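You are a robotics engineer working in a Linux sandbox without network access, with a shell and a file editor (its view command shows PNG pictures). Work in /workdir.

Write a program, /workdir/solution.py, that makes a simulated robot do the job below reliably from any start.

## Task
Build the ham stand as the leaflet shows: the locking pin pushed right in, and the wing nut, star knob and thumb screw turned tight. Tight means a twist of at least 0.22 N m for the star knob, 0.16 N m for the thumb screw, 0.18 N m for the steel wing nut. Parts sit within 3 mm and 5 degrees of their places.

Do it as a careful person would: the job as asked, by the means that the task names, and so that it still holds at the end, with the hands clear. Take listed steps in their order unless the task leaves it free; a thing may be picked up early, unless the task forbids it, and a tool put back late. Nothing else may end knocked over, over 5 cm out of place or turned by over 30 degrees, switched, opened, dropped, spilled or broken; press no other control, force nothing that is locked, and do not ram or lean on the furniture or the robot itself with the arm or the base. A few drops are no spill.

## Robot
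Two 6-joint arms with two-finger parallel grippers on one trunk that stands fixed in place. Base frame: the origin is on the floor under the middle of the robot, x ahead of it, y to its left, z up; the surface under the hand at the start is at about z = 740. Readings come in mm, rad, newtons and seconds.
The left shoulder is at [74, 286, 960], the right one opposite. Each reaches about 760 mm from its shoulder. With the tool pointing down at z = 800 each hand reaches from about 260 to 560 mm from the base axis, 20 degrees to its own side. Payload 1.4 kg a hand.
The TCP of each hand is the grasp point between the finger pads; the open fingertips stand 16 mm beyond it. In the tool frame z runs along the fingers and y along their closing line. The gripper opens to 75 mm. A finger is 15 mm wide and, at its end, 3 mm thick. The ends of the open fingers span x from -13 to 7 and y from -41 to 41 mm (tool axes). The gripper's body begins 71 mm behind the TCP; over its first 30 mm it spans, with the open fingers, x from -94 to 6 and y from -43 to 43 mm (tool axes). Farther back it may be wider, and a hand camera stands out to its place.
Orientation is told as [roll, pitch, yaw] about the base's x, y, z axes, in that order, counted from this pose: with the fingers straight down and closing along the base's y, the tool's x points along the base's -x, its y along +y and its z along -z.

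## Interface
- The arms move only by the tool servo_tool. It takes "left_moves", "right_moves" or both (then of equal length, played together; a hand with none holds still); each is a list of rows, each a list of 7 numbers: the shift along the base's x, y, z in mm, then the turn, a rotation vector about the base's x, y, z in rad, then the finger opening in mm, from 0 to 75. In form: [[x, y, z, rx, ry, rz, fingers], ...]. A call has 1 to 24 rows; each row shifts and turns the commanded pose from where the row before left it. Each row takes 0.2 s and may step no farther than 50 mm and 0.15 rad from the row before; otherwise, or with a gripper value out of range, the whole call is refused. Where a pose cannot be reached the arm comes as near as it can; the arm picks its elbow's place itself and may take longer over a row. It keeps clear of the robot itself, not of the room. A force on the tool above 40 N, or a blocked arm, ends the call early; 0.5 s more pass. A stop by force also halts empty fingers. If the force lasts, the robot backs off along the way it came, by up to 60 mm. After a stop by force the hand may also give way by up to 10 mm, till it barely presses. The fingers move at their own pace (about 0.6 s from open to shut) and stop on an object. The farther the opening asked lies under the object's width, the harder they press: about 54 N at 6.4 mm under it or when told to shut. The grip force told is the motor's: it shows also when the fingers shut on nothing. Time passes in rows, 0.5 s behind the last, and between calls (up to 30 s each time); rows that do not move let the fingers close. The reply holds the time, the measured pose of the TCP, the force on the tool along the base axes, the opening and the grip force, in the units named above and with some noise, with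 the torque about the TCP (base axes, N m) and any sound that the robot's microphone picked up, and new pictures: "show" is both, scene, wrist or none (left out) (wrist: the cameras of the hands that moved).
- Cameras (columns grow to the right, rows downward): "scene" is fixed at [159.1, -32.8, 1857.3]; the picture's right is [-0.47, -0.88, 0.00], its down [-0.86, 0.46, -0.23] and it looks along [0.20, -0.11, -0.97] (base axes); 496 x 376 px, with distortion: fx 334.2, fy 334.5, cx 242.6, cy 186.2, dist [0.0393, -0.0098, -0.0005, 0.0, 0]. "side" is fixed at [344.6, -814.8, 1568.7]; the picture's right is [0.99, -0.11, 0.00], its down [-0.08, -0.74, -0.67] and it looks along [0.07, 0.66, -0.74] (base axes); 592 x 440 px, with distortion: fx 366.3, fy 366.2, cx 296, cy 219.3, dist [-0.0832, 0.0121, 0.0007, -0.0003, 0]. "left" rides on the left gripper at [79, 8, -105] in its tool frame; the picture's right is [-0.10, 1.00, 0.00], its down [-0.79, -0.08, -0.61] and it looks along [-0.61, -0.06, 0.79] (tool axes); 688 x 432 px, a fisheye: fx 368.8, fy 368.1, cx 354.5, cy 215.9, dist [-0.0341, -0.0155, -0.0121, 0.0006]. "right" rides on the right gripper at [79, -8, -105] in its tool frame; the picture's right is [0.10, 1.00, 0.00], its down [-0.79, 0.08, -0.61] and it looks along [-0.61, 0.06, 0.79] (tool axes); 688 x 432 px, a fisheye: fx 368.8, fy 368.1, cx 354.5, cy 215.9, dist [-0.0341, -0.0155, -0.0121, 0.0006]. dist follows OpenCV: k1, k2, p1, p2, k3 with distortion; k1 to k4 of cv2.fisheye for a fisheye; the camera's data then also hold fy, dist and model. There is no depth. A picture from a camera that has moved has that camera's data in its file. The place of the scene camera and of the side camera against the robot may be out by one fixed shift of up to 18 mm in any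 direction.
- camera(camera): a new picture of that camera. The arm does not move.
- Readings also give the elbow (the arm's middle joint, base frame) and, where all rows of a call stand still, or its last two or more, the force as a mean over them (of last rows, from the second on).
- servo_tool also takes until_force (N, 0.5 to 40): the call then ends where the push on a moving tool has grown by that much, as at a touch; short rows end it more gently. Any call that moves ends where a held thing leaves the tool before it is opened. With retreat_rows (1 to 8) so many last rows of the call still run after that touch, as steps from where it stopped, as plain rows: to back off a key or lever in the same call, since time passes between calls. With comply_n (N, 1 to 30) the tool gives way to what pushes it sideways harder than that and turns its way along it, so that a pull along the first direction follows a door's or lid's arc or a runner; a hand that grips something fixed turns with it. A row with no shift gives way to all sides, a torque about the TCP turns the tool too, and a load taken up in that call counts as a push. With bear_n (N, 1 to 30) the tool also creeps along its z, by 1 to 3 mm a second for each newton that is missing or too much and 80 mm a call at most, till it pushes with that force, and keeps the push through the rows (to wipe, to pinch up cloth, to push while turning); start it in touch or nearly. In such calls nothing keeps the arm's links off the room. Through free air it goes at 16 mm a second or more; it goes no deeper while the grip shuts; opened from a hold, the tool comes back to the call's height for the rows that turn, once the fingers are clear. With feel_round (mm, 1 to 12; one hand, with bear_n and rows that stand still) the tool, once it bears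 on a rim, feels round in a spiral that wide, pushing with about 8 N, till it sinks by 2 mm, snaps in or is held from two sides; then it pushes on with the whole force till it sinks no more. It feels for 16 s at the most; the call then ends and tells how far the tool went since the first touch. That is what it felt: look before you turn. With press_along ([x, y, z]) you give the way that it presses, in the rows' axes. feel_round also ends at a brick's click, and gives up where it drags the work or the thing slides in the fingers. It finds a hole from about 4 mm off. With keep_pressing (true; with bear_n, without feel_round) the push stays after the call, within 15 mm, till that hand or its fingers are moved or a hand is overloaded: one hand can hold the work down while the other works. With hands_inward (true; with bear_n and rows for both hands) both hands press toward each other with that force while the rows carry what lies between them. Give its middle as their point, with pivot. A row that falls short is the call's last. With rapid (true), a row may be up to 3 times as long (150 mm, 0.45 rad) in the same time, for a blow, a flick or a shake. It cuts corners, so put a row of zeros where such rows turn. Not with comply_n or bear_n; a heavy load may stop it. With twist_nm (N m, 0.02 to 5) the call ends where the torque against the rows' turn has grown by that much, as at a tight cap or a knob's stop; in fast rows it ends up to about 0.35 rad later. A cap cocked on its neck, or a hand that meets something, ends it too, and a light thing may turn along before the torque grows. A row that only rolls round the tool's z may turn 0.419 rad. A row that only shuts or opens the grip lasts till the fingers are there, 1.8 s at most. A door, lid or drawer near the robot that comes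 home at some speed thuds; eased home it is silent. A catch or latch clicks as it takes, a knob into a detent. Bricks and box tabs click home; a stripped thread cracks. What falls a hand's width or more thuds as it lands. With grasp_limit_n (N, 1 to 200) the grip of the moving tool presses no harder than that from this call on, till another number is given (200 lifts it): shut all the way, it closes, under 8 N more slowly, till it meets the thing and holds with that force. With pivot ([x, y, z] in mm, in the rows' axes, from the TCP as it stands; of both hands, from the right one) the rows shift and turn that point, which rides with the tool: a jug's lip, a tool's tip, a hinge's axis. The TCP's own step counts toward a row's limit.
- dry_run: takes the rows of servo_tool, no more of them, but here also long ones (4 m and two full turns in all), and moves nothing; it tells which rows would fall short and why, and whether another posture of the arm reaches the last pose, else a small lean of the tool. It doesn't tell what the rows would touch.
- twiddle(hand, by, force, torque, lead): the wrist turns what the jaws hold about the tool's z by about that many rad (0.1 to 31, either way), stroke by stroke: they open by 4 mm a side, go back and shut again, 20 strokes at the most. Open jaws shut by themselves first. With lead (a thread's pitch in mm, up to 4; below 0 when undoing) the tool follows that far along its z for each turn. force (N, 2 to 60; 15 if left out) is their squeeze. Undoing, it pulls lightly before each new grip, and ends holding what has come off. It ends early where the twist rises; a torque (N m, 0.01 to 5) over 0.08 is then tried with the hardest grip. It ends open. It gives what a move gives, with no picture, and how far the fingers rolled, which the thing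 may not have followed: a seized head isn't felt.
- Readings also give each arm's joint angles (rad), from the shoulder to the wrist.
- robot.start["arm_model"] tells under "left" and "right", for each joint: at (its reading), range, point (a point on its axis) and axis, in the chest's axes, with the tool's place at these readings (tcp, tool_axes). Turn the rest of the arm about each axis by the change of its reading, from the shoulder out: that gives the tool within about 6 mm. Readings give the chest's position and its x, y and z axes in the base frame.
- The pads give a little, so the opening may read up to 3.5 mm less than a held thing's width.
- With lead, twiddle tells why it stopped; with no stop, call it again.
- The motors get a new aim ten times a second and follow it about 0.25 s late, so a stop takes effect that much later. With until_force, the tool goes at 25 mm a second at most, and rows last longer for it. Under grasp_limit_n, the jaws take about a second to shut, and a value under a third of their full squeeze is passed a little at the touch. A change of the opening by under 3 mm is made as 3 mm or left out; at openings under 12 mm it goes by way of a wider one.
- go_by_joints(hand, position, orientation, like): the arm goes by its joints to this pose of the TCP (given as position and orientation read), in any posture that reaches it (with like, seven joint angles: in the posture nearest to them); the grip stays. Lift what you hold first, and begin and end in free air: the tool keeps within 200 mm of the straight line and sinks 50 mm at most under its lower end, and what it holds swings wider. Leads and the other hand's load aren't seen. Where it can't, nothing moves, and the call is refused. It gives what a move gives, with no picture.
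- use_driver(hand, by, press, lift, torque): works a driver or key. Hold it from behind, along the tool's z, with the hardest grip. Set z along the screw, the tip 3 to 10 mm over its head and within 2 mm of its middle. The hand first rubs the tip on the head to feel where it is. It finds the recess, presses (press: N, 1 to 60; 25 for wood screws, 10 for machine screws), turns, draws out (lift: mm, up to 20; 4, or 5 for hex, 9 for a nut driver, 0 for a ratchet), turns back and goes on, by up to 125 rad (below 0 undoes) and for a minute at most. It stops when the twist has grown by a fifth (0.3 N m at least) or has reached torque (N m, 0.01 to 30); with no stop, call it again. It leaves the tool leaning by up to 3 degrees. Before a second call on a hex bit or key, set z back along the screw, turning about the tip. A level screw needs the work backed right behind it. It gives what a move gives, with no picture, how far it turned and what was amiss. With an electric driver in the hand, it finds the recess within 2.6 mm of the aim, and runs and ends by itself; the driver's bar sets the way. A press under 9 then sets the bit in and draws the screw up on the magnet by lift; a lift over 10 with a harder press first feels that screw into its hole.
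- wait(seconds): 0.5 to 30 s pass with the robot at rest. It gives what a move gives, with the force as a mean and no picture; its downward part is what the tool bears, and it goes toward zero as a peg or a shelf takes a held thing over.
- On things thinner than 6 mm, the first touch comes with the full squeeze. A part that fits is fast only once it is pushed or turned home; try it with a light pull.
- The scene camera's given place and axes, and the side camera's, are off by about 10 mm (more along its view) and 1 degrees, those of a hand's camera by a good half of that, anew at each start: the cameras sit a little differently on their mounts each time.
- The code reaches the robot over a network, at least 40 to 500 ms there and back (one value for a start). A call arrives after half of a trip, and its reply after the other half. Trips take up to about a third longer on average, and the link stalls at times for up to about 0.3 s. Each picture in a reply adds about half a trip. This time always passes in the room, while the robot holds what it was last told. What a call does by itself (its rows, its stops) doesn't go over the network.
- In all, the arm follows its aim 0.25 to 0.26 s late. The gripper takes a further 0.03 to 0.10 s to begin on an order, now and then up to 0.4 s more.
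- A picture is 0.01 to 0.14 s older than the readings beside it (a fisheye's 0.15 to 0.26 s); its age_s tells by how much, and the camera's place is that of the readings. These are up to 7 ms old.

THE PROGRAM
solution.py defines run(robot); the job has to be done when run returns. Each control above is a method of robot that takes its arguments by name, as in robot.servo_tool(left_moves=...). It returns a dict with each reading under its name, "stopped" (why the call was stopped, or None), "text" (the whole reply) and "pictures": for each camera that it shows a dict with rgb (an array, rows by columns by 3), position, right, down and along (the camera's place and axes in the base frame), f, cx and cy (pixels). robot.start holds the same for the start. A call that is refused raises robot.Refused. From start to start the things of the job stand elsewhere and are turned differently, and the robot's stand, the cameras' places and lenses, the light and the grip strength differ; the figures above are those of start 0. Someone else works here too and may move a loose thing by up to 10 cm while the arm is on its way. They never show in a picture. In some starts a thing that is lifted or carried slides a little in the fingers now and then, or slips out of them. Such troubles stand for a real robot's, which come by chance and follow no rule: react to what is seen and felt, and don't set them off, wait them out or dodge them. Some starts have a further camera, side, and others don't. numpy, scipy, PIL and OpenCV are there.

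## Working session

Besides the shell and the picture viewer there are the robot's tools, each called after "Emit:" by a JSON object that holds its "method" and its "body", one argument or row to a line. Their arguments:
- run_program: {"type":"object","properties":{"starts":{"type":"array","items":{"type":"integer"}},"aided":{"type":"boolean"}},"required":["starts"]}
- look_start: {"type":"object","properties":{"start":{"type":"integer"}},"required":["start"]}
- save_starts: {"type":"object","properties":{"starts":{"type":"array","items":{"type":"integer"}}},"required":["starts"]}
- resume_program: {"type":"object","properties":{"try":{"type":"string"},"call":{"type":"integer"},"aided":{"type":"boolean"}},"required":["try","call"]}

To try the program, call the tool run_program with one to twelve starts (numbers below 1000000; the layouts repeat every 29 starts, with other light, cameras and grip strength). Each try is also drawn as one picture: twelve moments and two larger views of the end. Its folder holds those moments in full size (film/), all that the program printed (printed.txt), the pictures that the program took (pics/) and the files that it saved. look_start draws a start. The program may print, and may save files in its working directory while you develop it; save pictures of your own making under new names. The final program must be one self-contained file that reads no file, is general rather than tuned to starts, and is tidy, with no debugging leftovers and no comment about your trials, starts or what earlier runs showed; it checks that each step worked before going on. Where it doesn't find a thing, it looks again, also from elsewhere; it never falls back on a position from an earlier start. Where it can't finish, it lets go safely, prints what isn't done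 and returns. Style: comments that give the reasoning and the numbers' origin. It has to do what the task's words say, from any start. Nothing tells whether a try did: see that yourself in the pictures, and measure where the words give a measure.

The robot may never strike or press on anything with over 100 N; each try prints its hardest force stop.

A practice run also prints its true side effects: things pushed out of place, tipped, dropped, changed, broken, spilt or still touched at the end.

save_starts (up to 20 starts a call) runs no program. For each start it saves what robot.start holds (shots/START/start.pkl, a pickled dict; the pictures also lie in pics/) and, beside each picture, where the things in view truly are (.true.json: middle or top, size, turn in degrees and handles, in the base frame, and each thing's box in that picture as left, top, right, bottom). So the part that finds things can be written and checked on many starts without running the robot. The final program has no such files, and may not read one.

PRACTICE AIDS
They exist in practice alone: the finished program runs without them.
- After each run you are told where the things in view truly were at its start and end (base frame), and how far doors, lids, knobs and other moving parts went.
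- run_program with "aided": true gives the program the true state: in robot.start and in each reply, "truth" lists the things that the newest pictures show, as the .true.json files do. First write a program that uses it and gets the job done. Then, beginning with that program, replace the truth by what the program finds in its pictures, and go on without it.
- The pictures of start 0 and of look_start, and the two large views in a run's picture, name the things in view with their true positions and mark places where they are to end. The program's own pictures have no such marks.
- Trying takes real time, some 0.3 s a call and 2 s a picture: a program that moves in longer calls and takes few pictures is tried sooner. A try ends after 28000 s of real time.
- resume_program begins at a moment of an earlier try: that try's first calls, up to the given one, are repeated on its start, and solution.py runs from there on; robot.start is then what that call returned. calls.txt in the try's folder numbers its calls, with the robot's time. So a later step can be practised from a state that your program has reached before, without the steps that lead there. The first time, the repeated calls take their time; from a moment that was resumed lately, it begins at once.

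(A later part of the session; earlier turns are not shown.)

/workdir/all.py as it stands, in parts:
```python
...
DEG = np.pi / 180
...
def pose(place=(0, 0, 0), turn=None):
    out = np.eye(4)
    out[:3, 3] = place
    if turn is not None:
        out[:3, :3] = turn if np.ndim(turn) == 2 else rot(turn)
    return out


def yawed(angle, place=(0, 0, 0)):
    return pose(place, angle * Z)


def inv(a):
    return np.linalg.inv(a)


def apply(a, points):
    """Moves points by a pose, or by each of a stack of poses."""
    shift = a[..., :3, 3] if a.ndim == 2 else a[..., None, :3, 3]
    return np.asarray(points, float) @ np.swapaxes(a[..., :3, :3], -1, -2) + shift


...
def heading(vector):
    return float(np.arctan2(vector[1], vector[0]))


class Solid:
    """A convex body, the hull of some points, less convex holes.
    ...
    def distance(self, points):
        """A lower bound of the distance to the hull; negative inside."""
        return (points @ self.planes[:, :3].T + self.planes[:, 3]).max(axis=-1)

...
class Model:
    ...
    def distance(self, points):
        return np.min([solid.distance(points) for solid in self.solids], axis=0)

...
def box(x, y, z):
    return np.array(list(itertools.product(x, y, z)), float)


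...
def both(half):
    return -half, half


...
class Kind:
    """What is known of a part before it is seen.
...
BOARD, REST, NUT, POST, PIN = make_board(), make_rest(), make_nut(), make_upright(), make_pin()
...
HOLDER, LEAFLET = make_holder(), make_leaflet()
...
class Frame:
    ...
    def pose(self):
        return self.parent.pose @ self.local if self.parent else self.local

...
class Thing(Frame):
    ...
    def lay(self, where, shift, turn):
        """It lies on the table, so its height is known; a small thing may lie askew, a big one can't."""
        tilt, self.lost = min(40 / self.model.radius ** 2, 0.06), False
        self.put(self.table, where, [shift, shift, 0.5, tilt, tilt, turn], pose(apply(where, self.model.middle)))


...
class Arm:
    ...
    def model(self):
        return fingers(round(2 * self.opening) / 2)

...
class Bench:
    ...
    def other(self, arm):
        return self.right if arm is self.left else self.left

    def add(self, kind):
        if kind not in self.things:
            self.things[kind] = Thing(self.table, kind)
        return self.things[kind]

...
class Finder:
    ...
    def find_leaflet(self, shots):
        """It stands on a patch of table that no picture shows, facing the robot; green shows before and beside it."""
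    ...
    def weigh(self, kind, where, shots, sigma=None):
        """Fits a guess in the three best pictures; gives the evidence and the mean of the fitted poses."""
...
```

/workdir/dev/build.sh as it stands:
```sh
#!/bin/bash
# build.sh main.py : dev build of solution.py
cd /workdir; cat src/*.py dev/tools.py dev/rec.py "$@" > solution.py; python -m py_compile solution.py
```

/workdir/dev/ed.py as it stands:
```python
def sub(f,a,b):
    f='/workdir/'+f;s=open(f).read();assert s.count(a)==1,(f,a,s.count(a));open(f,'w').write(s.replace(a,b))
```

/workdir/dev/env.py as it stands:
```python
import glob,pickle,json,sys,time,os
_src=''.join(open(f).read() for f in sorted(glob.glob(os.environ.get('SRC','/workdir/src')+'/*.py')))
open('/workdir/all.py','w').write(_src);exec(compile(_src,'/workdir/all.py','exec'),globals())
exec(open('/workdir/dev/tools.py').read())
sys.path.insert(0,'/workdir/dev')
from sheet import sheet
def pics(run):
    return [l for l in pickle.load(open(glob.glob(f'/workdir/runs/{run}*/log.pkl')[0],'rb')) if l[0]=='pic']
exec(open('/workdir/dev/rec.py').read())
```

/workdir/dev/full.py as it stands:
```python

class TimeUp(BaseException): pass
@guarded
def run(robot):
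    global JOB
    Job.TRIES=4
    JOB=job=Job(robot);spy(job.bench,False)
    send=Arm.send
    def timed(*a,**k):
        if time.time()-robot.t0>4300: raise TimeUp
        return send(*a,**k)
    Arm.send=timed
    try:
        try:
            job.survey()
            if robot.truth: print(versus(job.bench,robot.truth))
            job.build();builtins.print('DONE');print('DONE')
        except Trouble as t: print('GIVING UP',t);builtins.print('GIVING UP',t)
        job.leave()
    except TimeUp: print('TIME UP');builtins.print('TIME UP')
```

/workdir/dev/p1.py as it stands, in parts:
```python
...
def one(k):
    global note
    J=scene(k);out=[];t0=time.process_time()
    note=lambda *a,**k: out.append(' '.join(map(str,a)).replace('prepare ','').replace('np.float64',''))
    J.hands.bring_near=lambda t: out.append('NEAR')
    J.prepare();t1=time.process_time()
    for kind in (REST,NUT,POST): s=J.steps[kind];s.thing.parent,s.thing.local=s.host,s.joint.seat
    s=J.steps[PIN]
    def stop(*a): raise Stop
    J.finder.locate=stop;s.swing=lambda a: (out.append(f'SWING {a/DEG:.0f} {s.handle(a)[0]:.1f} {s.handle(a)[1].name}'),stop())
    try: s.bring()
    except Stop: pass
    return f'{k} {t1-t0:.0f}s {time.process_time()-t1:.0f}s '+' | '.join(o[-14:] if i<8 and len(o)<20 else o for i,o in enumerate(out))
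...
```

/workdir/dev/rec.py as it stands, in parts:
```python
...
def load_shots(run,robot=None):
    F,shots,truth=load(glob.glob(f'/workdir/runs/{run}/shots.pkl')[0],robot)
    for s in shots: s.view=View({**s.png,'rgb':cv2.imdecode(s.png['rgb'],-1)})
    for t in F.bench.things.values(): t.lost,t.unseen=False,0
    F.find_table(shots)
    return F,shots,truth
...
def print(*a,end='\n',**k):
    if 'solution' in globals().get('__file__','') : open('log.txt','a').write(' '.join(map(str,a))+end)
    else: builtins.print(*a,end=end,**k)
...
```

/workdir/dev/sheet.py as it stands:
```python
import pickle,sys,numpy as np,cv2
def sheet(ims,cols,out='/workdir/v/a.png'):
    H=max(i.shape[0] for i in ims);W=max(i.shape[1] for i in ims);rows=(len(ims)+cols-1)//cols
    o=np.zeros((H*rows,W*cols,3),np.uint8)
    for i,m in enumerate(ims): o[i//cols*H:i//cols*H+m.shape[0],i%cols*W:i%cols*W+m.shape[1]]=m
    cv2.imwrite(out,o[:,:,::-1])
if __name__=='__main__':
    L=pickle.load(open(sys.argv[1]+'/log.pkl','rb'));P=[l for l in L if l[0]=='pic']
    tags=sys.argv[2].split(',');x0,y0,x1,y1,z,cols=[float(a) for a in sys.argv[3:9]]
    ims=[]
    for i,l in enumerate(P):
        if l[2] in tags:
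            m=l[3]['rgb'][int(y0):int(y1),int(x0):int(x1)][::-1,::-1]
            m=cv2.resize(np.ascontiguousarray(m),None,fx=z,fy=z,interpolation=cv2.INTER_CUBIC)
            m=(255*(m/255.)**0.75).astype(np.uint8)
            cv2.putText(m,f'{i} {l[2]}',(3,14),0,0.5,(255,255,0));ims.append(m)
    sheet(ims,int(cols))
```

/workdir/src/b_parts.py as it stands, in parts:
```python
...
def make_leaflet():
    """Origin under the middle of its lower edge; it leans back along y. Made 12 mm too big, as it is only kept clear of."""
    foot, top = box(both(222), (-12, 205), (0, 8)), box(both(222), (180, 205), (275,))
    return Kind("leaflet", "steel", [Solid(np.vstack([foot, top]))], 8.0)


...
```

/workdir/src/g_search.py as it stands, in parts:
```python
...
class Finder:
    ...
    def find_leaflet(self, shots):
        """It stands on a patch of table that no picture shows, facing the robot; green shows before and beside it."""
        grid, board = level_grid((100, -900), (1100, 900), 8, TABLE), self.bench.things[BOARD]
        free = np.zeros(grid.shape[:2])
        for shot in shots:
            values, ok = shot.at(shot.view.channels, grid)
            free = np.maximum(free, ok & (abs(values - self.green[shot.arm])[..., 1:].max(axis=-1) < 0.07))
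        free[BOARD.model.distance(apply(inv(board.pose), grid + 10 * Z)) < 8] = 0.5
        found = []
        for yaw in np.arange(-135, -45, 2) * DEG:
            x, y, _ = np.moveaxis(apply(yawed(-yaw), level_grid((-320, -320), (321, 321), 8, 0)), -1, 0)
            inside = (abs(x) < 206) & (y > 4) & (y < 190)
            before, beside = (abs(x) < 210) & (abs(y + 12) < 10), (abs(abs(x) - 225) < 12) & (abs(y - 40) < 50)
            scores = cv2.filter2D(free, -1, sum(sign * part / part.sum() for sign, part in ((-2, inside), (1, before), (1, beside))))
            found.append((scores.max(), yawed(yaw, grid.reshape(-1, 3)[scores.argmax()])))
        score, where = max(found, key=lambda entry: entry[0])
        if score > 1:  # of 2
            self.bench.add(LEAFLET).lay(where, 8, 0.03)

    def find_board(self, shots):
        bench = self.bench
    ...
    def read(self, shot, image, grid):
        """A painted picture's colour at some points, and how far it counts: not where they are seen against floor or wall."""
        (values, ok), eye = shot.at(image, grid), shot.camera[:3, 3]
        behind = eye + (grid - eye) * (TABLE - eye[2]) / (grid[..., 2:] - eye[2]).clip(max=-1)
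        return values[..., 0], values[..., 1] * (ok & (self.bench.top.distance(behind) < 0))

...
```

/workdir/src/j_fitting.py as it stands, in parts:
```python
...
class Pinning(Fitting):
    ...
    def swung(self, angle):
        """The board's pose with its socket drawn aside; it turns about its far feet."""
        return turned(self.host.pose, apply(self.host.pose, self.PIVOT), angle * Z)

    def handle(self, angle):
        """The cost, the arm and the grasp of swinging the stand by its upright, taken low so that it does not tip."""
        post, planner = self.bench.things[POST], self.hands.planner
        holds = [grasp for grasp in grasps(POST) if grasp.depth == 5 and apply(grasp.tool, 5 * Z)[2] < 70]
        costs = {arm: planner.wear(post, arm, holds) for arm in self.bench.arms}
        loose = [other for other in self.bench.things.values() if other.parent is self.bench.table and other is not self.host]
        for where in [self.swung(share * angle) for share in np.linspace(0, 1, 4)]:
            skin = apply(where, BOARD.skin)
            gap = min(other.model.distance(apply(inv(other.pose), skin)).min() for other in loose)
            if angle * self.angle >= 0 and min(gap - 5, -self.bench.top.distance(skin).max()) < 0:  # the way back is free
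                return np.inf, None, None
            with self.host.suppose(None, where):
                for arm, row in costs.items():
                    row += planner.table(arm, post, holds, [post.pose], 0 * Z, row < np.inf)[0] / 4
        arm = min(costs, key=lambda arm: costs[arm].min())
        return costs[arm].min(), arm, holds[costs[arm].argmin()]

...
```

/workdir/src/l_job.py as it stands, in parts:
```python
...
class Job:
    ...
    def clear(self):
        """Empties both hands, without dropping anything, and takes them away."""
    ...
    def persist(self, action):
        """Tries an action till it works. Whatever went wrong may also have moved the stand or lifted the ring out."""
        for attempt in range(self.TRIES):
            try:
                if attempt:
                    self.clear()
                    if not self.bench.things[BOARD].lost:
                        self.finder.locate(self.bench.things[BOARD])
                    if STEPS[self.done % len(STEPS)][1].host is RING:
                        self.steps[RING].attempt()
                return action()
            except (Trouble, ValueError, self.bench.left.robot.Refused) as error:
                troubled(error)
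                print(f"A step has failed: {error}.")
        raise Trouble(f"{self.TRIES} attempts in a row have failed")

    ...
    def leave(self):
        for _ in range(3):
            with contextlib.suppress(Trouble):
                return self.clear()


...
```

View /workdir/v/a.png

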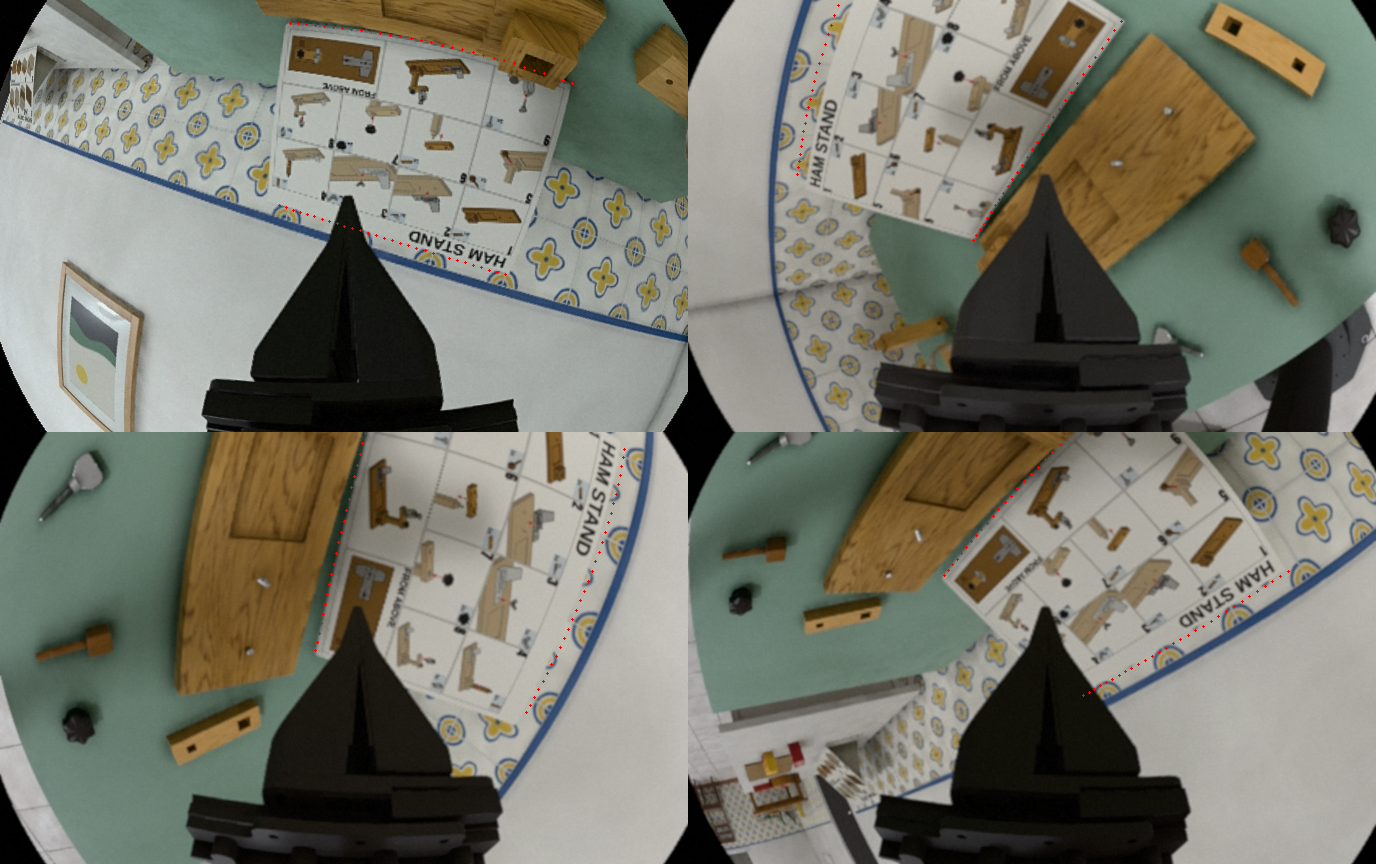

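```bash
cd /workdir; export OMP_NUM_THREADS=1; cat > /tmp/t3.py <<'E'
import sys; sys.path.insert(0,'/workdir/dev')
from env import *
from multiprocessing import Pool
def mk(y,z): return Kind("leaflet", "steel", [Solid(np.vstack([box(both(210), (0, y+5), (0,)), box(both(210), (y, y+5), (z,))]))], 8.0)
KS=[mk(170,243)]
def one(k):
    F,shots,truth=load_shots(f'02[678]_start{k}');B=F.bench
    b=truth['stand board'];Tb=yawed(b['yaw']*DEG,(*b['centre'][:2],740));l=truth['leaflet']
    Tl=yawed(l['yaw']*DEG,(*l['centre'][:2],740))@pose((0,-97,0))
    Tl=B.things[BOARD].pose@inv(Tb)@Tl
    F.find_leaflet(shots);w=B.things.pop(LEAFLET).pose
    d=inv(Tl)@w
    out=f'{k} {d[0,3]:.0f} {d[1,3]:.0f} {heading(d[:3,0])/DEG:.0f}'
    for K in KS:
      for i in range(2):
        e,w=F.weigh(K,w,shots,[10,10,1.5,.005,.005,.06]);d=inv(Tl)@w
        out+=f' | {e:.2f} {d[0,3]:.0f} {d[1,3]:.0f} {heading(d[:3,0])/DEG:.1f}'
    return out
with Pool(2) as p:
    for s in p.imap(one,range(29)): print(s,flush=True)
E
python /tmp/t3.py 2>&1 | tail -30
```

```text
0 0 2 -1 | 0.03 -1 6 -1.6 | 0.03 0 8 -0.9
1 -1 3 0 | 0.10 2 7 1.3 | 0.06 2 7 1.1
2 -8 -2 1 | 0.04 1 -3 0.3 | 0.04 1 -4 0.3
3 -3 -0 2 | 0.11 -1 3 0.4 | 0.11 -1 3 0.4
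4 1 3 1 | 0.12 -0 4 -0.8 | 0.12 -0 4 -0.8
5 2 8 1 | 0.03 -2 7 0.3 | 0.03 -2 7 0.3
6 -2 0 -1 | 0.05 -4 3 -0.4 | 0.04 0 -1 -0.2
7 -6 5 0 | 0.04 -3 2 -0.4 | 0.05 -3 2 -0.4
8 3 -6 4 | 0.13 -2 1 -0.4 | 0.13 1 1 -0.4
9 3 -8 4 | -0.03 -0 8 0.8 | -0.02 -0 0 0.4
10 -7 4 1 | -0.03 -8 5 0.1 | -0.03 -9 5 0.2
11 0 -5 4 | 0.02 -4 7 1.2 | 0.03 -4 7 1.1
12 -1 2 5 | 0.00 -4 9 1.1 | 0.01 -4 9 1.1
13 0 -0 2 | 0.05 -1 7 0.3 | 0.04 -1 7 0.3
14 0 -8 5 | 0.08 2 5 -0.3 | 0.10 2 7 0.1
15 -3 4 1 | 0.03 1 0 0.6 | 0.03 1 0 0.6
16 -7 2 -1 | -0.01 -5 0 -0.2 | -0.01 -5 0 -0.2
17 1 -0 3 | 0.06 -0 8 0.6 | 0.05 -1 6 -0.3
18 7 -12 5 | 0.03 2 2 -0.3 | 0.05 2 3 -0.3
19 -8 -2 -0 | 0.21 1 2 0.6 | 0.20 1 3 0.5
20 -2 2 2 | -0.06 1 4 0.9 | -0.06 1 4 0.9
21 -1 1 1 | 0.01 -3 1 -0.8 | 0.00 -3 1 -0.8
22 3 -11 4 | -0.00 5 -5 -0.1 | 0.01 5 -5 -0.1
23 1 -3 3 | -0.04 5 3 0.2 | -0.04 5 4 0.2
24 -1 -6 4 | 0.01 1 3 -0.1 | 0.02 4 0 0.1
25 5 0 3 | -0.00 3 -2 0.5 | -0.00 3 -2 0.5
26 7 -2 3 | 0.02 2 -1 -0.3 | 0.03 2 -1 -0.3
27 2 -6 4 | 0.03 3 2 3.1 | 0.03 1 4 2.5
28 -0 -4 -0 | 0.01 -0 2 -0.5 | 0.01 0 2 -0.5
```

```bash
cd /workdir; export OMP_NUM_THREADS=1; python - <<'E'
import sys; sys.path.insert(0,'dev')
from ed import sub
sub('src/b_parts.py','''    """Origin under the middle of its lower edge; it leans back along y. Made 12 mm too big, as it is only kept clear of."""
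    foot, top = box(both(222), (-12, 205), (0, 8)), box(both(222), (180, 205), (275,))
''','''    """An A3 sheet. Origin in the middle of its lower edge; it leans back along y by 35 degrees."""
    foot, top = box(both(210), (0, 195), (0,)), box(both(210), (170, 195), (243,))
''')
sub('src/g_search.py','''        if score > 1:  # of 2
            self.bench.add(LEAFLET).lay(where, 8, 0.03)''','''        if score > 1:  # of 2
            # Its edges place it within 8 mm. As it is only kept clear of, it is taken to stand that much nearer.
            where = self.weigh(LEAFLET, where, shots, [10, 10, 1.5, 0.005, 0.005, 0.06])[1]
            self.bench.add(LEAFLET).lay(where @ pose(-8 * Y), 8, 0.03)''')
sub('src/j_fitting.py','''        for where in [self.swung(share * angle) for share in np.linspace(0, 1, 4)]:
            skin = apply(where, BOARD.skin)
            gap = min(other.model.distance(apply(inv(other.pose), skin)).min() for other in loose)
            if angle * self.angle >= 0 and min(gap - 5, -self.bench.top.distance(skin).max()) < 0:  # the way back is free
                return np.inf, None, None
''','''
        def gaps(where):
            skin = apply(where, BOARD.skin)
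            return np.array([5 - self.bench.top.distance(skin).max()] + [other.model.distance(apply(inv(other.pose), skin)).min() for other in loose])
        least = np.minimum(gaps(self.host.pose) - 2, 5)
        for where in [self.swung(share * angle) for share in np.linspace(0, 1, 4)]:
            if angle * self.angle >= 0 and (gaps(where) < least).any():  # the way back is free
                return np.inf, None, None
''')
sub('src/b_parts.py','first 24 balls','first 32 balls') if 'first 24 balls' in open('src/b_parts.py').read() else print('no24')
E
grep -n "24" src/b_parts.py src/i_hands.py | grep -n -i "ball\|heights"; python dev/s2.py leaflet > /tmp/s2.out; awk '{print $1,$7,$8,$9,$10}' /tmp/s2.out | tr '\n' ';'; python dev/p1.py 15 23 19 7 8 22 28 | grep -i "swing" | sed 's/np.float64//g' | cut -c1-220
```

```text
no24
9:src/b_parts.py:243:    """The lowest z of each of these balls; the first 24 make the fingertips."""
10:src/i_hands.py:38:        gap = hand_heights(goal, round(arm.opening))[:24].min() - TABLE
0 2000.]   ;1 2000.]   ;2 2000.]   ;3 2000.]   ;4 2000.]   ;5 2000.]   ;6 2000.]   ;7 2000.]   ;8 2000.]   ;9 2000.]   ;10 2000.]   ;11 2000.]   ;12 2000.]   ;13 2000.]   ;14 2000.]   ;15 2000.]   ;16 2000.]   ;17 2000.]   ;18 2000.]   ;19 2000.]   ;20 2000.]   ;21 2000.]   ;22 2000.]   ;23 2000.]   ;24 2000.]   ;25 2000.]   ;26 2000.]   ;27 2000.]   ;28 2000.]   ;swing options [((inf), 0), ((11.5), 8), ((11.6), 14), ((11.8), 20), ((12.1), 27), ((7.9), 34)]
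swing options [((9.7), 0), ((11.3), 8), ((inf), -8), ((11.5), 14), ((inf), -14), ((11.8), 20)]
swing options [((9.8), 0), ((11.5), 8)]
swing options [((9.5), 0), ((11.3), 8), ((12.5), -8), ((11.5), 14)]
swing options [((inf), 0), ((inf), 8), ((inf), 14), ((11.9), 20)]
swing options [((inf), 0), ((11.6), 8)]
swing options [((10.9), 0), ((inf), -8)]
```

```bash
cd /workdir; export OMP_NUM_THREADS=1; sed -n 212,250p src/b_parts.py; sed -i 's/the first 24 make the fingertips/the first 32 make the fingertips/' src/b_parts.py; sed -i 's/round(arm.opening))\[:24\]/round(arm.opening))[:32]/' src/i_hands.py; (timeout 560 python dev/fake.py short 13 15 10 2 5 19 2>&1 | cut -c1-900)
```

```text
PALM = Model([Solid(box((-94, 9), both(66), (-100, -50)))], 50)


@functools.lru_cache(maxsize=None)
def hand_body(opening):
    """The hand as an obstacle to the other one: fingers, their roots, palm and motors, camera."""
    return Model([*fingers(opening).solids, Solid(box((-97, 9), both(max(opening / 2 + 26, 46)), (-100, -48))),
                  Solid(lathe([(34, -100), (34, -200)], (-44, 0), 8)), Solid(box((-15, 103), both(25), (-130, -96)))], 50)


@functools.lru_cache(maxsize=None)
def hand_balls(opening):
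    """Balls (x, y, z, radius) that cover the hand, finest at the fingertips."""
    balls = []
    for z in (16, 12, 8, 3, -3, -10, -20, -30, -41):
        back = np.interp(-z, -FINGER_Z, FINGER_BACK)
        for x in np.linspace(back, 7, int((7 - back) / (5 if z > -12 else 12)) + 2):
            balls += [(x, side * (opening / 2 + y), z, 0) for y in finger_faces(z) for side in (-1, 1)]
    balls += [(x, side * (opening / 2 + y), -57, 8)                    # the fingers' roots
              for x in np.linspace(-87, 0, 7) for y in (10, 17) for side in (-1, 1)]
    balls += [(x, y, -80, 17) for x in (-78, -55, -33, -10) for y in (-28, 0, 28)]
    balls += [(-44, 0, z, 32) for z in (-115, -145)]                   # the motors
    balls += [(x, 0, -121, 7) for x in (0, 20, 40, 60)]                # the camera's rod
    balls += [(86, y, -113, 17) for y in (-8, 8)]                      # the camera
    balls = np.array(balls)
    # The hand's turn is less sure than its place, so the balls grow toward the wrist.
    balls[:, 3] += 0.03 * (16 - balls[:, 2])
    return balls


def hand_heights(tool, opening):
    """The lowest z of each of these balls; the first 24 make the fingertips."""
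    return hand_balls(opening) @ (*tool[2, :3], -1) + tool[2, 3]
== 13 91s calls 371 strokes 11
  spiked rest 0.4 left w 3 direct; wing nut 4.0 right w 36 spot 0.0 0.4 0.9; wing nut 0.3 left w 36 direct; upright 0.3 left w 30 direct; swing options [((2.1), 0)]; locking pin 3.9 left w 7.6 spot 0.0 0.0 1.0; locking pin 0.7 right w 21.6 direct; wooden arm 0.9 right w 40 direct; star knob 0.4 right w 37.6 direct; hoof ring 0.2 left w 22 direct; thumb screw 4.6 left w 7.3 handover; DONE
== 15 93s calls 439 strokes 14
  spiked rest 2.9 right w 3 direct; wing nut 6.9 left w 36 spot 0.0 1.0 0.0; wing nut 4.0 right w 36 spot 0.0 0.4 0.9; wing nut 0.3 right w 36 direct; upright 3.4 left w 30 spot 0.0 0.0 1.0; upright 0.2 left w 30 direct; swing options [((inf), 0), ((inf), 8), ((inf), 14), ((11.9), 20)]; locking pin 1.1 left w 7.6 direct;   push 36.0 8.8 [0. 0. 0.];   push 8.8 -18.3 [0. 0. 0.]; wooden arm 5.3 right w 40 handover; star knob 0.9 left w 37.6 direct; hoof ring 0.3 left w 22 direct; thumb screw 2.6 left w 34 direct; DONE
== 10 96s calls 466 strokes 13
  spiked rest 3.9 left w 40 spot 0.0 0.0 1.0; spiked rest 0.5 left w 3 direct; wing nut 4.0 right w 36 spot 0.0 0.4 0.9; wing nut 0.3 right w 36 direct; upright 4.2 left w 30 spot 0.0 0.0 1.0; upright 0.2 right w 30 direct; swing options [((1.8), 0)]; locking pin 4.1 right w 7.6 spot 0.0 0.0 1.0; locking pin 1.0 right w 21.6 direct; wooden arm 4.0 right w 40 spot 0.0 0.0 1.0; wooden arm 0.9 right w 40 direct; star knob 0.3 right w 37.6 direct; hoof ring 4.1 left w 22 handover; thumb screw 5.3 left w 65 skew 0.21 spot 0.0 1.0 0.0; thumb screw 1.8 right w 34 direct; DONE
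== 2 107s calls 395 strokes 10
  spiked rest 1.0 left w 40 direct; wing nut 6.6 left w 36 spot 0.0 1.0 0.0; wing nut 4.0 left w 36 spot 0.0 0.4 0.9; wing nut 0.3 left w 36 direct; upright 0.6 left w 30 direct; swing options [((10.2), 0), ((8.1), 8), ((inf), -8), ((4.7), 14), ((inf), -14)]; locking pin 0.9 right w 21.6 direct; wooden arm 1.7 right w 40 direct; star knob 0.3 right w 37.6 direct; hoof ring 0.3 left w 22 direct; thumb screw 4.5 left w 7.3 handover; DONE
== 5 104s calls 426 strokes 11
  spiked rest 0.7 left w 40 direct; wing nut 6.8 left w 36 spot 0.0 1.0 0.0; wing nut 3.9 left w 36 spot 0.0 0.4 0.9; wing nut 0.3 left w 36 direct; upright 0.1 right w 30 direct; swing options [((1.8), 0)]; locking pin 4.1 right w 7.6 spot 0.0 0.0 1.0; locking pin 1.0 right w 21.6 direct; wooden arm 1.0 right w 40 direct; star knob 0.4 right w 37.6 direct; hoof ring 0.4 left w 22 direct; thumb screw 4.5 left w 7.3 handover; DONE
== 19 123s calls 416 strokes 11
  spiked rest 0.6 left w 40 direct; wing nut 4.2 left w 36 spot 0.0 0.4 0.9; wing nut 0.3 left w 36 direct; upright 1.3 left w 30 direct; swing options [((inf), 0), ((11.6), 8), ((inf), -8), ((inf), -14)]; locking pin 4.2 left w 7.6 spot 0.0 0.0 1.0; locking pin 1.3 left w 7.6 direct;   push 34.3 12.2 [0. 0. 0.];   push 12.2 -11.3 [0. 0. 0.]; wooden arm 0.8 right w 40 direct; star knob 0.7 right w 37.6 direct; hoof ring 0.4 right w 22 direct; thumb screw 0.7 right w 34 direct; DONE
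```

```bash
cd /workdir; export OMP_NUM_THREADS=1; python - <<'E'
import sys; sys.path.insert(0,'dev')
from ed import sub
sub('src/l_job.py','''            except (Trouble, ValueError, self.bench.left.robot.Refused) as error:''','''            except Exception as error:  # a trouble, a refused call or a sum that fails: each calls for a fresh look''')
sub('src/l_job.py','''            with contextlib.suppress(Trouble):
                return self.clear()''','''            with contextlib.suppress(Exception):
                return self.clear()''')
E
grep -n "def troubled" -A8 dev/*.py | cut -c1-220; (timeout 560 python dev/fake.py short 7 24 25 28 2>&1 | cut -c1-900); dev/build.sh dev/full.py; rm -rf old/src_070; cp -r src old/src_070
```

```text
dev/rec.py:113:def troubled(e):
dev/rec.py-114-    print(f'[{now()}] TROUBLE',e,' < '.join(f'{t.name}' for t in traceback.extract_tb(e.__traceback__)[::-1]));check(JOB,f'trouble{next(NT)}')
dev/rec.py-115-    JOB.bench.left.robot.save(False)
dev/rec.py-116-def resume(robot,run,tag):
dev/rec.py-117-    F=load(f'/workdir/runs/{run}/ck_{tag}.pkl',robot);robot.base=F.__dict__.get('ckcall',0)
dev/rec.py-118-    for t in F.bench.things.values(): t.__dict__.setdefault('lost',False);t.__dict__.setdefault('unseen',0)
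dev/rec.py-119-    for a in F.bench.arms:
dev/rec.py-120-        if a.__dict__.pop('adrift',None) is not None: a.anchor();a.friction=Friction(a.side)
dev/rec.py-121-    return F
== 7 96s calls 388 strokes 11
  spiked rest 1.9 right w 3 direct; wing nut 4.2 right w 36 spot 0.0 0.4 0.9; wing nut 0.3 right w 36 direct; upright 0.3 left w 30 direct; swing options [((9.7), 0), ((11.3), 8), ((inf), -8), ((11.5), 14), ((inf), -14), ((11.8), 20)]; locking pin 4.6 left w 7.6 spot 0.0 0.0 1.0; locking pin 1.4 left w 7.6 direct;   push 31.3 4.6 [0. 0. 0.];   push 4.6 -17.8 [0. 0. 0.]; wooden arm 3.1 right w 40 direct; star knob 0.9 right w 37.6 direct; hoof ring 0.2 left w 22 direct; thumb screw 1.9 left w 34 direct; DONE
== 24 87s calls 407 strokes 11
  spiked rest 1.1 left w 40 direct; wing nut 6.8 left w 36 spot 0.0 1.0 0.0; wing nut 4.0 left w 36 spot 0.0 0.4 0.9; wing nut 0.6 left w 36 direct; upright 0.5 right w 30 direct; swing options [((2.7), 0)]; locking pin 4.2 right w 7.6 spot 0.0 0.0 1.0; locking pin 0.7 right w 21.6 direct; wooden arm 0.8 right w 40 direct; star knob 0.4 right w 37.6 direct; hoof ring 4.3 left w 22 handover; thumb screw 4.1 right w 34 direct; DONE
== 25 83s calls 384 strokes 11
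  spiked rest 1.3 left w 40 direct; wing nut 4.1 right w 36 spot 0.0 0.4 0.9; wing nut 0.3 left w 36 direct; upright 3.5 right w 30 spot 0.0 0.0 1.0; upright 0.2 right w 30 direct; swing options [((3.3), 0), ((3.8), 8), ((inf), -8), ((12.5), -14)]; locking pin 3.2 right w 21.6 direct;   push 31.9 8.4 [0. 0. 0.];   push 8.4 -14.3 [0. 0. 0.]; wooden arm 0.8 right w 40 direct; star knob 0.5 right w 37.6 direct; hoof ring 1.6 left w 22 direct; thumb screw 4.4 left w 7.3 handover; DONE
== 28 97s calls 398 strokes 10
  spiked rest 4.1 left w 40 spot 0.0 0.0 1.0; spiked rest 0.4 left w 40 direct; wing nut 7.2 right w 36 skew 0.21 spot 0.0 1.0 0.0; wing nut 3.9 right w 36 spot 0.0 0.4 0.9; wing nut 0.4 right w 36 direct; upright 0.3 left w 30 direct; swing options [((10.9), 0), ((inf), -8)]; locking pin 4.1 left w 7.6 spot 0.0 0.0 1.0; locking pin 0.5 left w 7.6 direct; TROUBLE route < travel < go < push < finish < attempt < attempt < persist; A step has failed: the left arm has no room where it is to go.;   push 33.4 10.9 [0. 0. 0.];   push 10.9 -12.2 [0. 0. 0.]; wooden arm 1.1 right w 40 direct; star knob 0.4 right w 37.6 direct; hoof ring 0.2 left w 22 direct; thumb screw 5.4 left w 65 spot 0.0 1.0 0.0; thumb screw 2.8 left w 34 direct; DONE
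```

Emit:
{"method": "run_program", "body": {
  "starts": [112,113,114,115,116,117,118,119,120,121,122,131],
  "aided": true
}}

```text
start 112: the program ran to its end; ended at 4406 s after 1361 calls; force stops 0; side effects: none; picture: runs/070_start112/film.png
truly, at the start (base frame, mm): stand board middle [465.0, -85.0, 772.0], turned -90.0 degrees; spiked rest middle [285.0, 181.0, 765.0], turned 0.0 degrees; upright middle [285.0, 373.0, 832.0], turned -100.0 degrees; locking pin middle [256.0, -240.0, 751.0], turned 1.0 degrees; wooden arm middle [467.0, -483.0, 750.0], turned 67.0 degrees; hoof ring middle [583.0, 266.0, 818.0], turned -92.0 degrees; steel wing nut middle [324.0, 30.0, 747.0], turned 34.0 degrees; star knob middle [273.0, -369.0, 751.0], turned -142.0 degrees; thumb screw middle [468.0, 243.0, 748.0], turned -42.0 degrees; pine holder middle [583.0, 271.0, 762.0], turned -92.0 degrees; leaflet middle [730.0, -177.0, 873.0], turned -101.0 degrees
truly, at the end (base frame, mm): stand board middle [465.0, -85.0, 772.0], turned -90.0 degrees; spiked rest middle [465.0, 31.0, 789.0], turned -90.0 degrees; upright middle [465.0, -234.0, 857.0], turned 90.0 degrees; locking pin middle [446.0, -235.0, 784.0], turned -91.0 degrees; wooden arm middle [466.0, -193.0, 924.0], turned -92.0 degrees; hoof ring middle [257.0, -56.0, 771.0], turned -166.0 degrees; steel wing nut middle [465.0, -17.0, 778.0], turned 53.0 degrees; star knob middle [465.0, -233.0, 946.0], turned -79.0 degrees; thumb screw middle [468.0, 243.0, 748.0], turned -42.0 degrees; pine holder middle [583.0, 271.0, 762.0], turned -92.0 degrees
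TIME UP

start 113: the program ran to its end; ended at 293 s after 100 calls; force stops 0; side effects: none; picture: runs/070_start113/film.png
truly, at the start (base frame, mm): stand board middle [425.0, -153.0, 772.0], turned -92.0 degrees; spiked rest middle [321.0, 148.0, 765.0], turned -95.0 degrees; upright middle [408.0, 313.0, 832.0], turned 134.0 degrees; locking pin middle [260.0, -388.0, 751.0], turned -136.0 degrees; wooden arm middle [366.0, -625.0, 750.0], turned -71.0 degrees; hoof ring middle [477.0, 169.0, 818.0], turned -87.0 degrees; steel wing nut middle [242.0, -82.0, 747.0], turned -121.0 degrees; star knob middle [477.0, -457.0, 751.0], turned 94.0 degrees; thumb screw middle [557.0, -21.0, 748.0], turned 3.0 degrees; pine holder middle [477.0, 174.0, 762.0], turned -87.0 degrees; leaflet middle [743.0, -229.0, 873.0], turned -90.0 degrees
truly, at the end (base frame, mm): stand board middle [425.0, -153.0, 772.0], turned -92.0 degrees; spiked rest middle [428.0, -38.0, 789.0], turned -92.0 degrees; upright middle [408.0, 313.0, 832.0], turned 134.0 degrees; locking pin middle [260.0, -388.0, 751.0], turned -136.0 degrees; wooden arm middle [366.0, -625.0, 750.0], turned -71.0 degrees; hoof ring middle [477.0, 169.0, 818.0], turned -87.0 degrees; steel wing nut middle [242.0, -82.0, 747.0], turned -121.0 degrees; star knob middle [477.0, -457.0, 751.0], turned 94.0 degrees; thumb screw middle [557.0, -21.0, 748.0], turned 3.0 degrees; pine holder middle [477.0, 174.0, 762.0], turned -87.0 degrees; leaflet middle [743.0, -229.0, 873.0], turned -90.0 degrees
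GIVING UP 4 attempts in a row have failed

start 114: the program ran to its end; ended at 3645 s after 1464 calls; force stops 0; side effects: none; picture: runs/070_start114/film.png
truly, at the start (base frame, mm): stand board middle [465.0, -112.0, 772.0], turned -90.0 degrees; spiked rest middle [397.0, 184.0, 765.0], turned 178.0 degrees; upright middle [274.0, 139.0, 832.0], turned -6.0 degrees; locking pin middle [316.0, -341.0, 751.0], turned 175.0 degrees; wooden arm middle [340.0, -515.0, 750.0], turned 98.0 degrees; hoof ring middle [595.0, 228.0, 818.0], turned -92.0 degrees; steel wing nut middle [270.0, -8.0, 747.0], turned -93.0 degrees; star knob middle [485.0, -420.0, 751.0], turned -164.0 degrees; thumb screw middle [655.0, 97.0, 748.0], turned 101.0 degrees; pine holder middle [595.0, 233.0, 762.0], turned -92.0 degrees
truly, at the end (base frame, mm): stand board middle [465.0, -112.0, 772.0], turned -90.0 degrees; spiked rest middle [466.0, 3.0, 789.0], turned -91.0 degrees; upright middle [464.0, -260.0, 857.0], turned -90.0 degrees; locking pin middle [444.0, -262.0, 784.0], turned -90.0 degrees; wooden arm middle [465.0, -219.0, 923.0], turned -91.0 degrees; hoof ring middle [466.0, -178.0, 966.0], turned -94.0 degrees; steel wing nut middle [466.0, -44.0, 778.0], turned 43.0 degrees; star knob middle [465.0, -259.0, 946.0], turned 167.0 degrees; thumb screw middle [467.0, -177.0, 1013.0], turned 96.0 degrees; pine holder middle [595.0, 233.0, 762.0], turned -92.0 degrees
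DONE

start 115: the program ran to its end; ended at 4204 s after 1571 calls; force stops 0; side effects: none; picture: runs/070_start115/film.png
truly, at the start (base frame, mm): stand board middle [415.0, -30.0, 772.0], turned -94.0 degrees; spiked rest middle [387.0, 386.0, 765.0], turned -162.0 degrees; upright middle [313.0, 218.0, 832.0], turned 116.0 degrees; locking pin middle [277.0, -283.0, 751.0], turned -7.0 degrees; wooden arm middle [599.0, -166.0, 750.0], turned 166.0 degrees; hoof ring middle [559.0, 350.0, 818.0], turned -100.0 degrees; steel wing nut middle [267.0, 143.0, 747.0], turned -31.0 degrees; star knob middle [418.0, -362.0, 751.0], turned -32.0 degrees; thumb screw middle [602.0, 51.0, 748.0], turned -170.0 degrees; pine holder middle [560.0, 355.0, 762.0], turned -100.0 degrees
truly, at the end (base frame, mm): stand board middle [415.0, -30.0, 772.0], turned -94.0 degrees; spiked rest middle [422.0, 85.0, 789.0], turned -94.0 degrees; upright middle [407.0, -178.0, 857.0], turned 86.0 degrees; locking pin middle [387.0, -178.0, 784.0], turned 92.0 degrees; wooden arm middle [410.0, -137.0, 923.0], turned -94.0 degrees; hoof ring middle [413.0, -96.0, 966.0], turned -97.0 degrees; steel wing nut middle [420.0, 38.0, 778.0], turned -121.0 degrees; star knob middle [407.0, -177.0, 946.0], turned -79.0 degrees; thumb screw middle [413.0, -95.0, 1013.0], turned 67.0 degrees; pine holder middle [560.0, 355.0, 762.0], turned -100.0 degrees
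DONE

start 116: the program ran to its end; ended at 4395 s after 1707 calls; force stops 0; side effects: none; picture: runs/070_start116/film.png
truly, at the start (base frame, mm): stand board middle [494.0, -150.0, 772.0], turned -87.0 degrees; spiked rest middle [343.0, 300.0, 765.0], turned 115.0 degrees; upright middle [658.0, 245.0, 832.0], turned 55.0 degrees; locking pin middle [327.0, -160.0, 751.0], turned 20.0 degrees; wooden arm middle [400.0, -533.0, 750.0], turned 31.0 degrees; hoof ring middle [535.0, 210.0, 818.0], turned -90.0 degrees; steel wing nut middle [277.0, 39.0, 747.0], turned -40.0 degrees; star knob middle [300.0, -295.0, 751.0], turned -97.0 degrees; thumb screw middle [579.0, 156.0, 779.0], turned 29.0 degrees; pine holder middle [535.0, 215.0, 762.0], turned -90.0 degrees
truly, at the end (base frame, mm): stand board middle [494.0, -149.0, 772.0], turned -87.0 degrees; spiked rest middle [487.0, -34.0, 789.0], turned -87.0 degrees; upright middle [502.0, -298.0, 857.0], turned -87.0 degrees; locking pin middle [483.0, -301.0, 784.0], turned -87.0 degrees; wooden arm middle [501.0, -257.0, 923.0], turned -88.0 degrees; hoof ring middle [499.0, -216.0, 966.0], turned -90.0 degrees; steel wing nut middle [490.0, -82.0, 778.0], turned 65.0 degrees; star knob middle [502.0, -296.0, 946.0], turned 167.0 degrees; thumb screw middle [499.0, -215.0, 1013.0], turned 113.0 degrees; pine holder middle [535.0, 215.0, 762.0], turned -90.0 degrees
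DONE

start 117: the program ran to its end; ended at 4265 s after 1726 calls; force stops 0; side effects: none; picture: runs/070_start117/film.png
truly, at the start (base frame, mm): stand board middle [565.0, -37.0, 772.0], turned -84.0 degrees; spiked rest middle [446.0, 319.0, 765.0], turned 180.0 degrees; upright middle [607.0, 456.0, 832.0], turned 177.0 degrees; locking pin middle [401.0, -278.0, 751.0], turned 104.0 degrees; wooden arm middle [532.0, -366.0, 750.0], turned 179.0 degrees; hoof ring middle [631.0, 286.0, 818.0], turned -109.0 degrees; steel wing nut middle [373.0, -13.0, 747.0], turned -46.0 degrees; star knob middle [489.0, -432.0, 751.0], turned -95.0 degrees; thumb screw middle [403.0, 143.0, 748.0], turned -71.0 degrees
truly, at the end (base frame, mm): stand board middle [566.0, -37.0, 772.0], turned -84.0 degrees; spiked rest middle [554.0, 78.0, 789.0], turned -84.0 degrees; upright middle [582.0, -184.0, 857.0], turned 96.0 degrees; locking pin middle [562.0, -187.0, 784.0], turned 94.0 degrees; wooden arm middle [580.0, -143.0, 924.0], turned -85.0 degrees; hoof ring middle [577.0, -102.0, 966.0], turned -88.0 degrees; steel wing nut middle [559.0, 31.0, 778.0], turned 67.0 degrees; star knob middle [584.0, -183.0, 946.0], turned -149.0 degrees; thumb screw middle [578.0, -101.0, 1013.0], turned -86.0 degrees; pine holder middle [633.0, 290.0, 762.0], turned -109.0 degrees
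DONE

start 118: the program ran to its end; ended at 4329 s after 1681 calls; force stops 0; side effects: none; picture: runs/070_start118/film.png
truly, at the start (base frame, mm): stand board middle [384.0, -56.0, 772.0], turned -94.0 degrees; spiked rest middle [311.0, 329.0, 765.0], turned 131.0 degrees; upright middle [549.0, 389.0, 832.0], turned 27.0 degrees; locking pin middle [302.0, -347.0, 751.0], turned -161.0 degrees; wooden arm middle [442.0, -303.0, 750.0], turned 1.0 degrees; hoof ring middle [456.0, 262.0, 818.0], turned -91.0 degrees; steel wing nut middle [238.0, -30.0, 747.0], turned -108.0 degrees; star knob middle [498.0, -411.0, 751.0], turned 135.0 degrees; thumb screw middle [552.0, 264.0, 748.0], turned -160.0 degrees; pine holder middle [456.0, 267.0, 762.0], turned -91.0 degrees; leaflet middle [727.0, -20.0, 873.0], turned -104.0 degrees
truly, at the end (base frame, mm): stand board middle [384.0, -73.0, 772.0], turned -95.0 degrees; spiked rest middle [394.0, 41.0, 789.0], turned -96.0 degrees; upright middle [370.0, -221.0, 857.0], turned -95.0 degrees; locking pin middle [351.0, -221.0, 784.0], turned -95.0 degrees; wooden arm middle [375.0, -180.0, 923.0], turned -96.0 degrees; hoof ring middle [379.0, -140.0, 966.0], turned -99.0 degrees; steel wing nut middle [390.0, -6.0, 778.0], turned -129.0 degrees; star knob middle [371.0, -220.0, 946.0], turned 101.0 degrees; thumb screw middle [379.0, -139.0, 1013.0], turned 90.0 degrees; pine holder middle [456.0, 267.0, 762.0], turned -91.0 degrees
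DONE

start 119: the program ran to its end; ended at 4138 s after 1399 calls; force stops 0; side effects: none; picture: runs/070_start119/film.png
truly, at the start (base frame, mm): stand board middle [419.0, -87.0, 772.0], turned -89.0 degrees; spiked rest middle [297.0, 373.0, 765.0], turned 109.0 degrees; upright middle [517.0, 404.0, 832.0], turned -123.0 degrees; locking pin middle [293.0, -328.0, 751.0], turned 163.0 degrees; wooden arm middle [585.0, -402.0, 750.0], turned -101.0 degrees; hoof ring middle [442.0, 259.0, 818.0], turned -91.0 degrees; steel wing nut middle [295.0, -99.0, 747.0], turned -139.0 degrees; star knob middle [456.0, -363.0, 751.0], turned 128.0 degrees; thumb screw middle [547.0, 155.0, 748.0], turned 176.0 degrees; pine holder middle [442.0, 264.0, 762.0], turned -91.0 degrees
truly, at the end (base frame, mm): stand board middle [418.0, -96.0, 772.0], turned -89.0 degrees; spiked rest middle [417.0, 19.0, 789.0], turned -89.0 degrees; upright middle [421.0, -245.0, 857.0], turned 91.0 degrees; locking pin middle [402.0, -247.0, 784.0], turned -88.0 degrees; wooden arm middle [420.0, -204.0, 923.0], turned -90.0 degrees; hoof ring middle [251.0, -90.0, 771.0], turned 160.0 degrees; steel wing nut middle [417.0, -28.0, 778.0], turned -4.0 degrees; star knob middle [421.0, -244.0, 946.0], turned 105.0 degrees; thumb screw middle [547.0, 155.0, 748.0], turned 176.0 degrees; pine holder middle [443.0, 264.0, 762.0], turned -91.0 degrees
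TIME UP

start 120: the program ran to its end; ended at 4815 s after 2066 calls; force stops 0; side effects: none; picture: runs/070_start120/film.png
truly, at the start (base frame, mm): stand board middle [510.0, -70.0, 772.0], turned -90.0 degrees; spiked rest middle [392.0, 345.0, 765.0], turned 154.0 degrees; upright middle [735.0, 275.0, 832.0], turned 26.0 degrees; locking pin middle [362.0, -234.0, 751.0], turned 176.0 degrees; wooden arm middle [548.0, -388.0, 750.0], turned -15.0 degrees; hoof ring middle [553.0, 288.0, 818.0], turned -81.0 degrees; steel wing nut middle [385.0, -8.0, 747.0], turned 20.0 degrees; star knob middle [420.0, -354.0, 751.0], turned 66.0 degrees; thumb screw middle [642.0, 63.0, 748.0], turned 29.0 degrees; pine holder middle [553.0, 293.0, 762.0], turned -81.0 degrees
truly, at the end (base frame, mm): stand board middle [511.0, -70.0, 772.0], turned -90.0 degrees; spiked rest middle [512.0, 45.0, 789.0], turned -90.0 degrees; upright middle [510.0, -219.0, 857.0], turned -90.0 degrees; locking pin middle [492.0, -221.0, 784.0], turned -90.0 degrees; wooden arm middle [509.0, -177.0, 922.0], turned -90.0 degrees; hoof ring middle [509.0, -134.0, 962.0], turned -93.0 degrees; steel wing nut middle [511.0, -2.0, 778.0], turned 64.0 degrees; star knob middle [509.0, -217.0, 948.0], turned -106.0 degrees; thumb screw middle [509.0, -130.0, 1009.0], turned -70.0 degrees; pine holder middle [553.0, 293.0, 762.0], turned -81.0 degrees
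DONE

start 121: the program ran to its end; ended at 4487 s after 1855 calls; force stops 0; side effects: none; picture: runs/070_start121/film.png
truly, at the start (base frame, mm): stand board middle [485.0, -23.0, 772.0], turned -89.0 degrees; spiked rest middle [386.0, 291.0, 765.0], turned -92.0 degrees; upright middle [320.0, 187.0, 832.0], turned 106.0 degrees; locking pin middle [363.0, -138.0, 751.0], turned 174.0 degrees; wooden arm middle [510.0, -329.0, 750.0], turned 177.0 degrees; hoof ring middle [533.0, 355.0, 818.0], turned -85.0 degrees; steel wing nut middle [334.0, -4.0, 747.0], turned -168.0 degrees; star knob middle [385.0, -298.0, 751.0], turned 74.0 degrees; thumb screw middle [629.0, 114.0, 748.0], turned 134.0 degrees; pine holder middle [533.0, 360.0, 762.0], turned -85.0 degrees
truly, at the end (base frame, mm): stand board middle [485.0, -22.0, 772.0], turned -89.0 degrees; spiked rest middle [483.0, 93.0, 789.0], turned -90.0 degrees; upright middle [487.0, -171.0, 857.0], turned 91.0 degrees; locking pin middle [468.0, -173.0, 784.0], turned -89.0 degrees; wooden arm middle [487.0, -130.0, 923.0], turned -90.0 degrees; hoof ring middle [487.0, -89.0, 966.0], turned -93.0 degrees; steel wing nut middle [484.0, 46.0, 778.0], turned -121.0 degrees; star knob middle [487.0, -169.0, 946.0], turned 89.0 degrees; thumb screw middle [487.0, -88.0, 1013.0], turned 112.0 degrees; pine holder middle [533.0, 360.0, 762.0], turned -85.0 degrees
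DONE

start 122: the program ran to its end; ended at 3645 s after 1274 calls; force stops 0; side effects: none; picture: runs/070_start122/film.png
truly, at the start (base frame, mm): stand board middle [410.0, 30.0, 772.0], turned -90.0 degrees; spiked rest middle [314.0, 441.0, 765.0], turned 81.0 degrees; upright middle [621.0, 469.0, 832.0], turned 17.0 degrees; locking pin middle [261.0, -294.0, 751.0], turned -97.0 degrees; wooden arm middle [461.0, -279.0, 750.0], turned 116.0 degrees; hoof ring middle [512.0, 350.0, 818.0], turned -101.0 degrees; steel wing nut middle [282.0, 225.0, 747.0], turned -131.0 degrees; star knob middle [375.0, -304.0, 751.0], turned -77.0 degrees; thumb screw middle [380.0, 298.0, 748.0], turned 157.0 degrees; pine holder middle [513.0, 355.0, 762.0], turned -101.0 degrees
truly, at the end (base frame, mm): stand board middle [411.0, 23.0, 772.0], turned -90.0 degrees; spiked rest middle [411.0, 139.0, 789.0], turned -90.0 degrees; upright middle [412.0, -126.0, 857.0], turned -90.0 degrees; locking pin middle [393.0, -126.0, 784.0], turned 95.0 degrees; wooden arm middle [412.0, -85.0, 923.0], turned -90.0 degrees; hoof ring middle [512.0, 350.0, 818.0], turned -101.0 degrees; steel wing nut middle [411.0, 91.0, 778.0], turned -121.0 degrees; star knob middle [474.0, -493.0, 751.0], turned -168.0 degrees; thumb screw middle [380.0, 298.0, 748.0], turned 157.0 degrees; pine holder middle [513.0, 355.0, 762.0], turned -101.0 degrees
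GIVING UP 4 attempts in a row have failed

start 131: the program ran to its end; ended at 5057 s after 1857 calls; force stops 0; side effects: none; picture: runs/070_start131/film.png
truly, at the start (base frame, mm): stand board middle [586.0, -65.0, 772.0], turned 88.0 degrees; spiked rest middle [375.0, 326.0, 765.0], turned 100.0 degrees; upright middle [637.0, 393.0, 832.0], turned -179.0 degrees; locking pin middle [384.0, -188.0, 751.0], turned 95.0 degrees; wooden arm middle [555.0, -343.0, 750.0], turned 13.0 degrees; hoof ring middle [536.0, 294.0, 818.0], turned -94.0 degrees; steel wing nut middle [449.0, 43.0, 747.0], turned 37.0 degrees; star knob middle [374.0, -280.0, 751.0], turned -175.0 degrees; thumb screw middle [378.0, -45.0, 748.0], turned 130.0 degrees; pine holder middle [536.0, 299.0, 762.0], turned -94.0 degrees
truly, at the end (base frame, mm): stand board middle [579.0, -46.0, 772.0], turned 89.0 degrees; spiked rest middle [577.0, -161.0, 789.0], turned 89.0 degrees; upright middle [582.0, 103.0, 857.0], turned -91.0 degrees; locking pin middle [600.0, 103.0, 784.0], turned 88.0 degrees; wooden arm middle [581.0, 63.0, 924.0], turned 89.0 degrees; hoof ring middle [418.0, -158.0, 771.0], turned -137.0 degrees; steel wing nut middle [577.0, -114.0, 778.0], turned 64.0 degrees; star knob middle [582.0, 102.0, 946.0], turned -141.0 degrees; thumb screw middle [378.0, -45.0, 748.0], turned 130.0 degrees; pine holder middle [536.0, 299.0, 762.0], turned -94.0 degrees
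TIME UP
```

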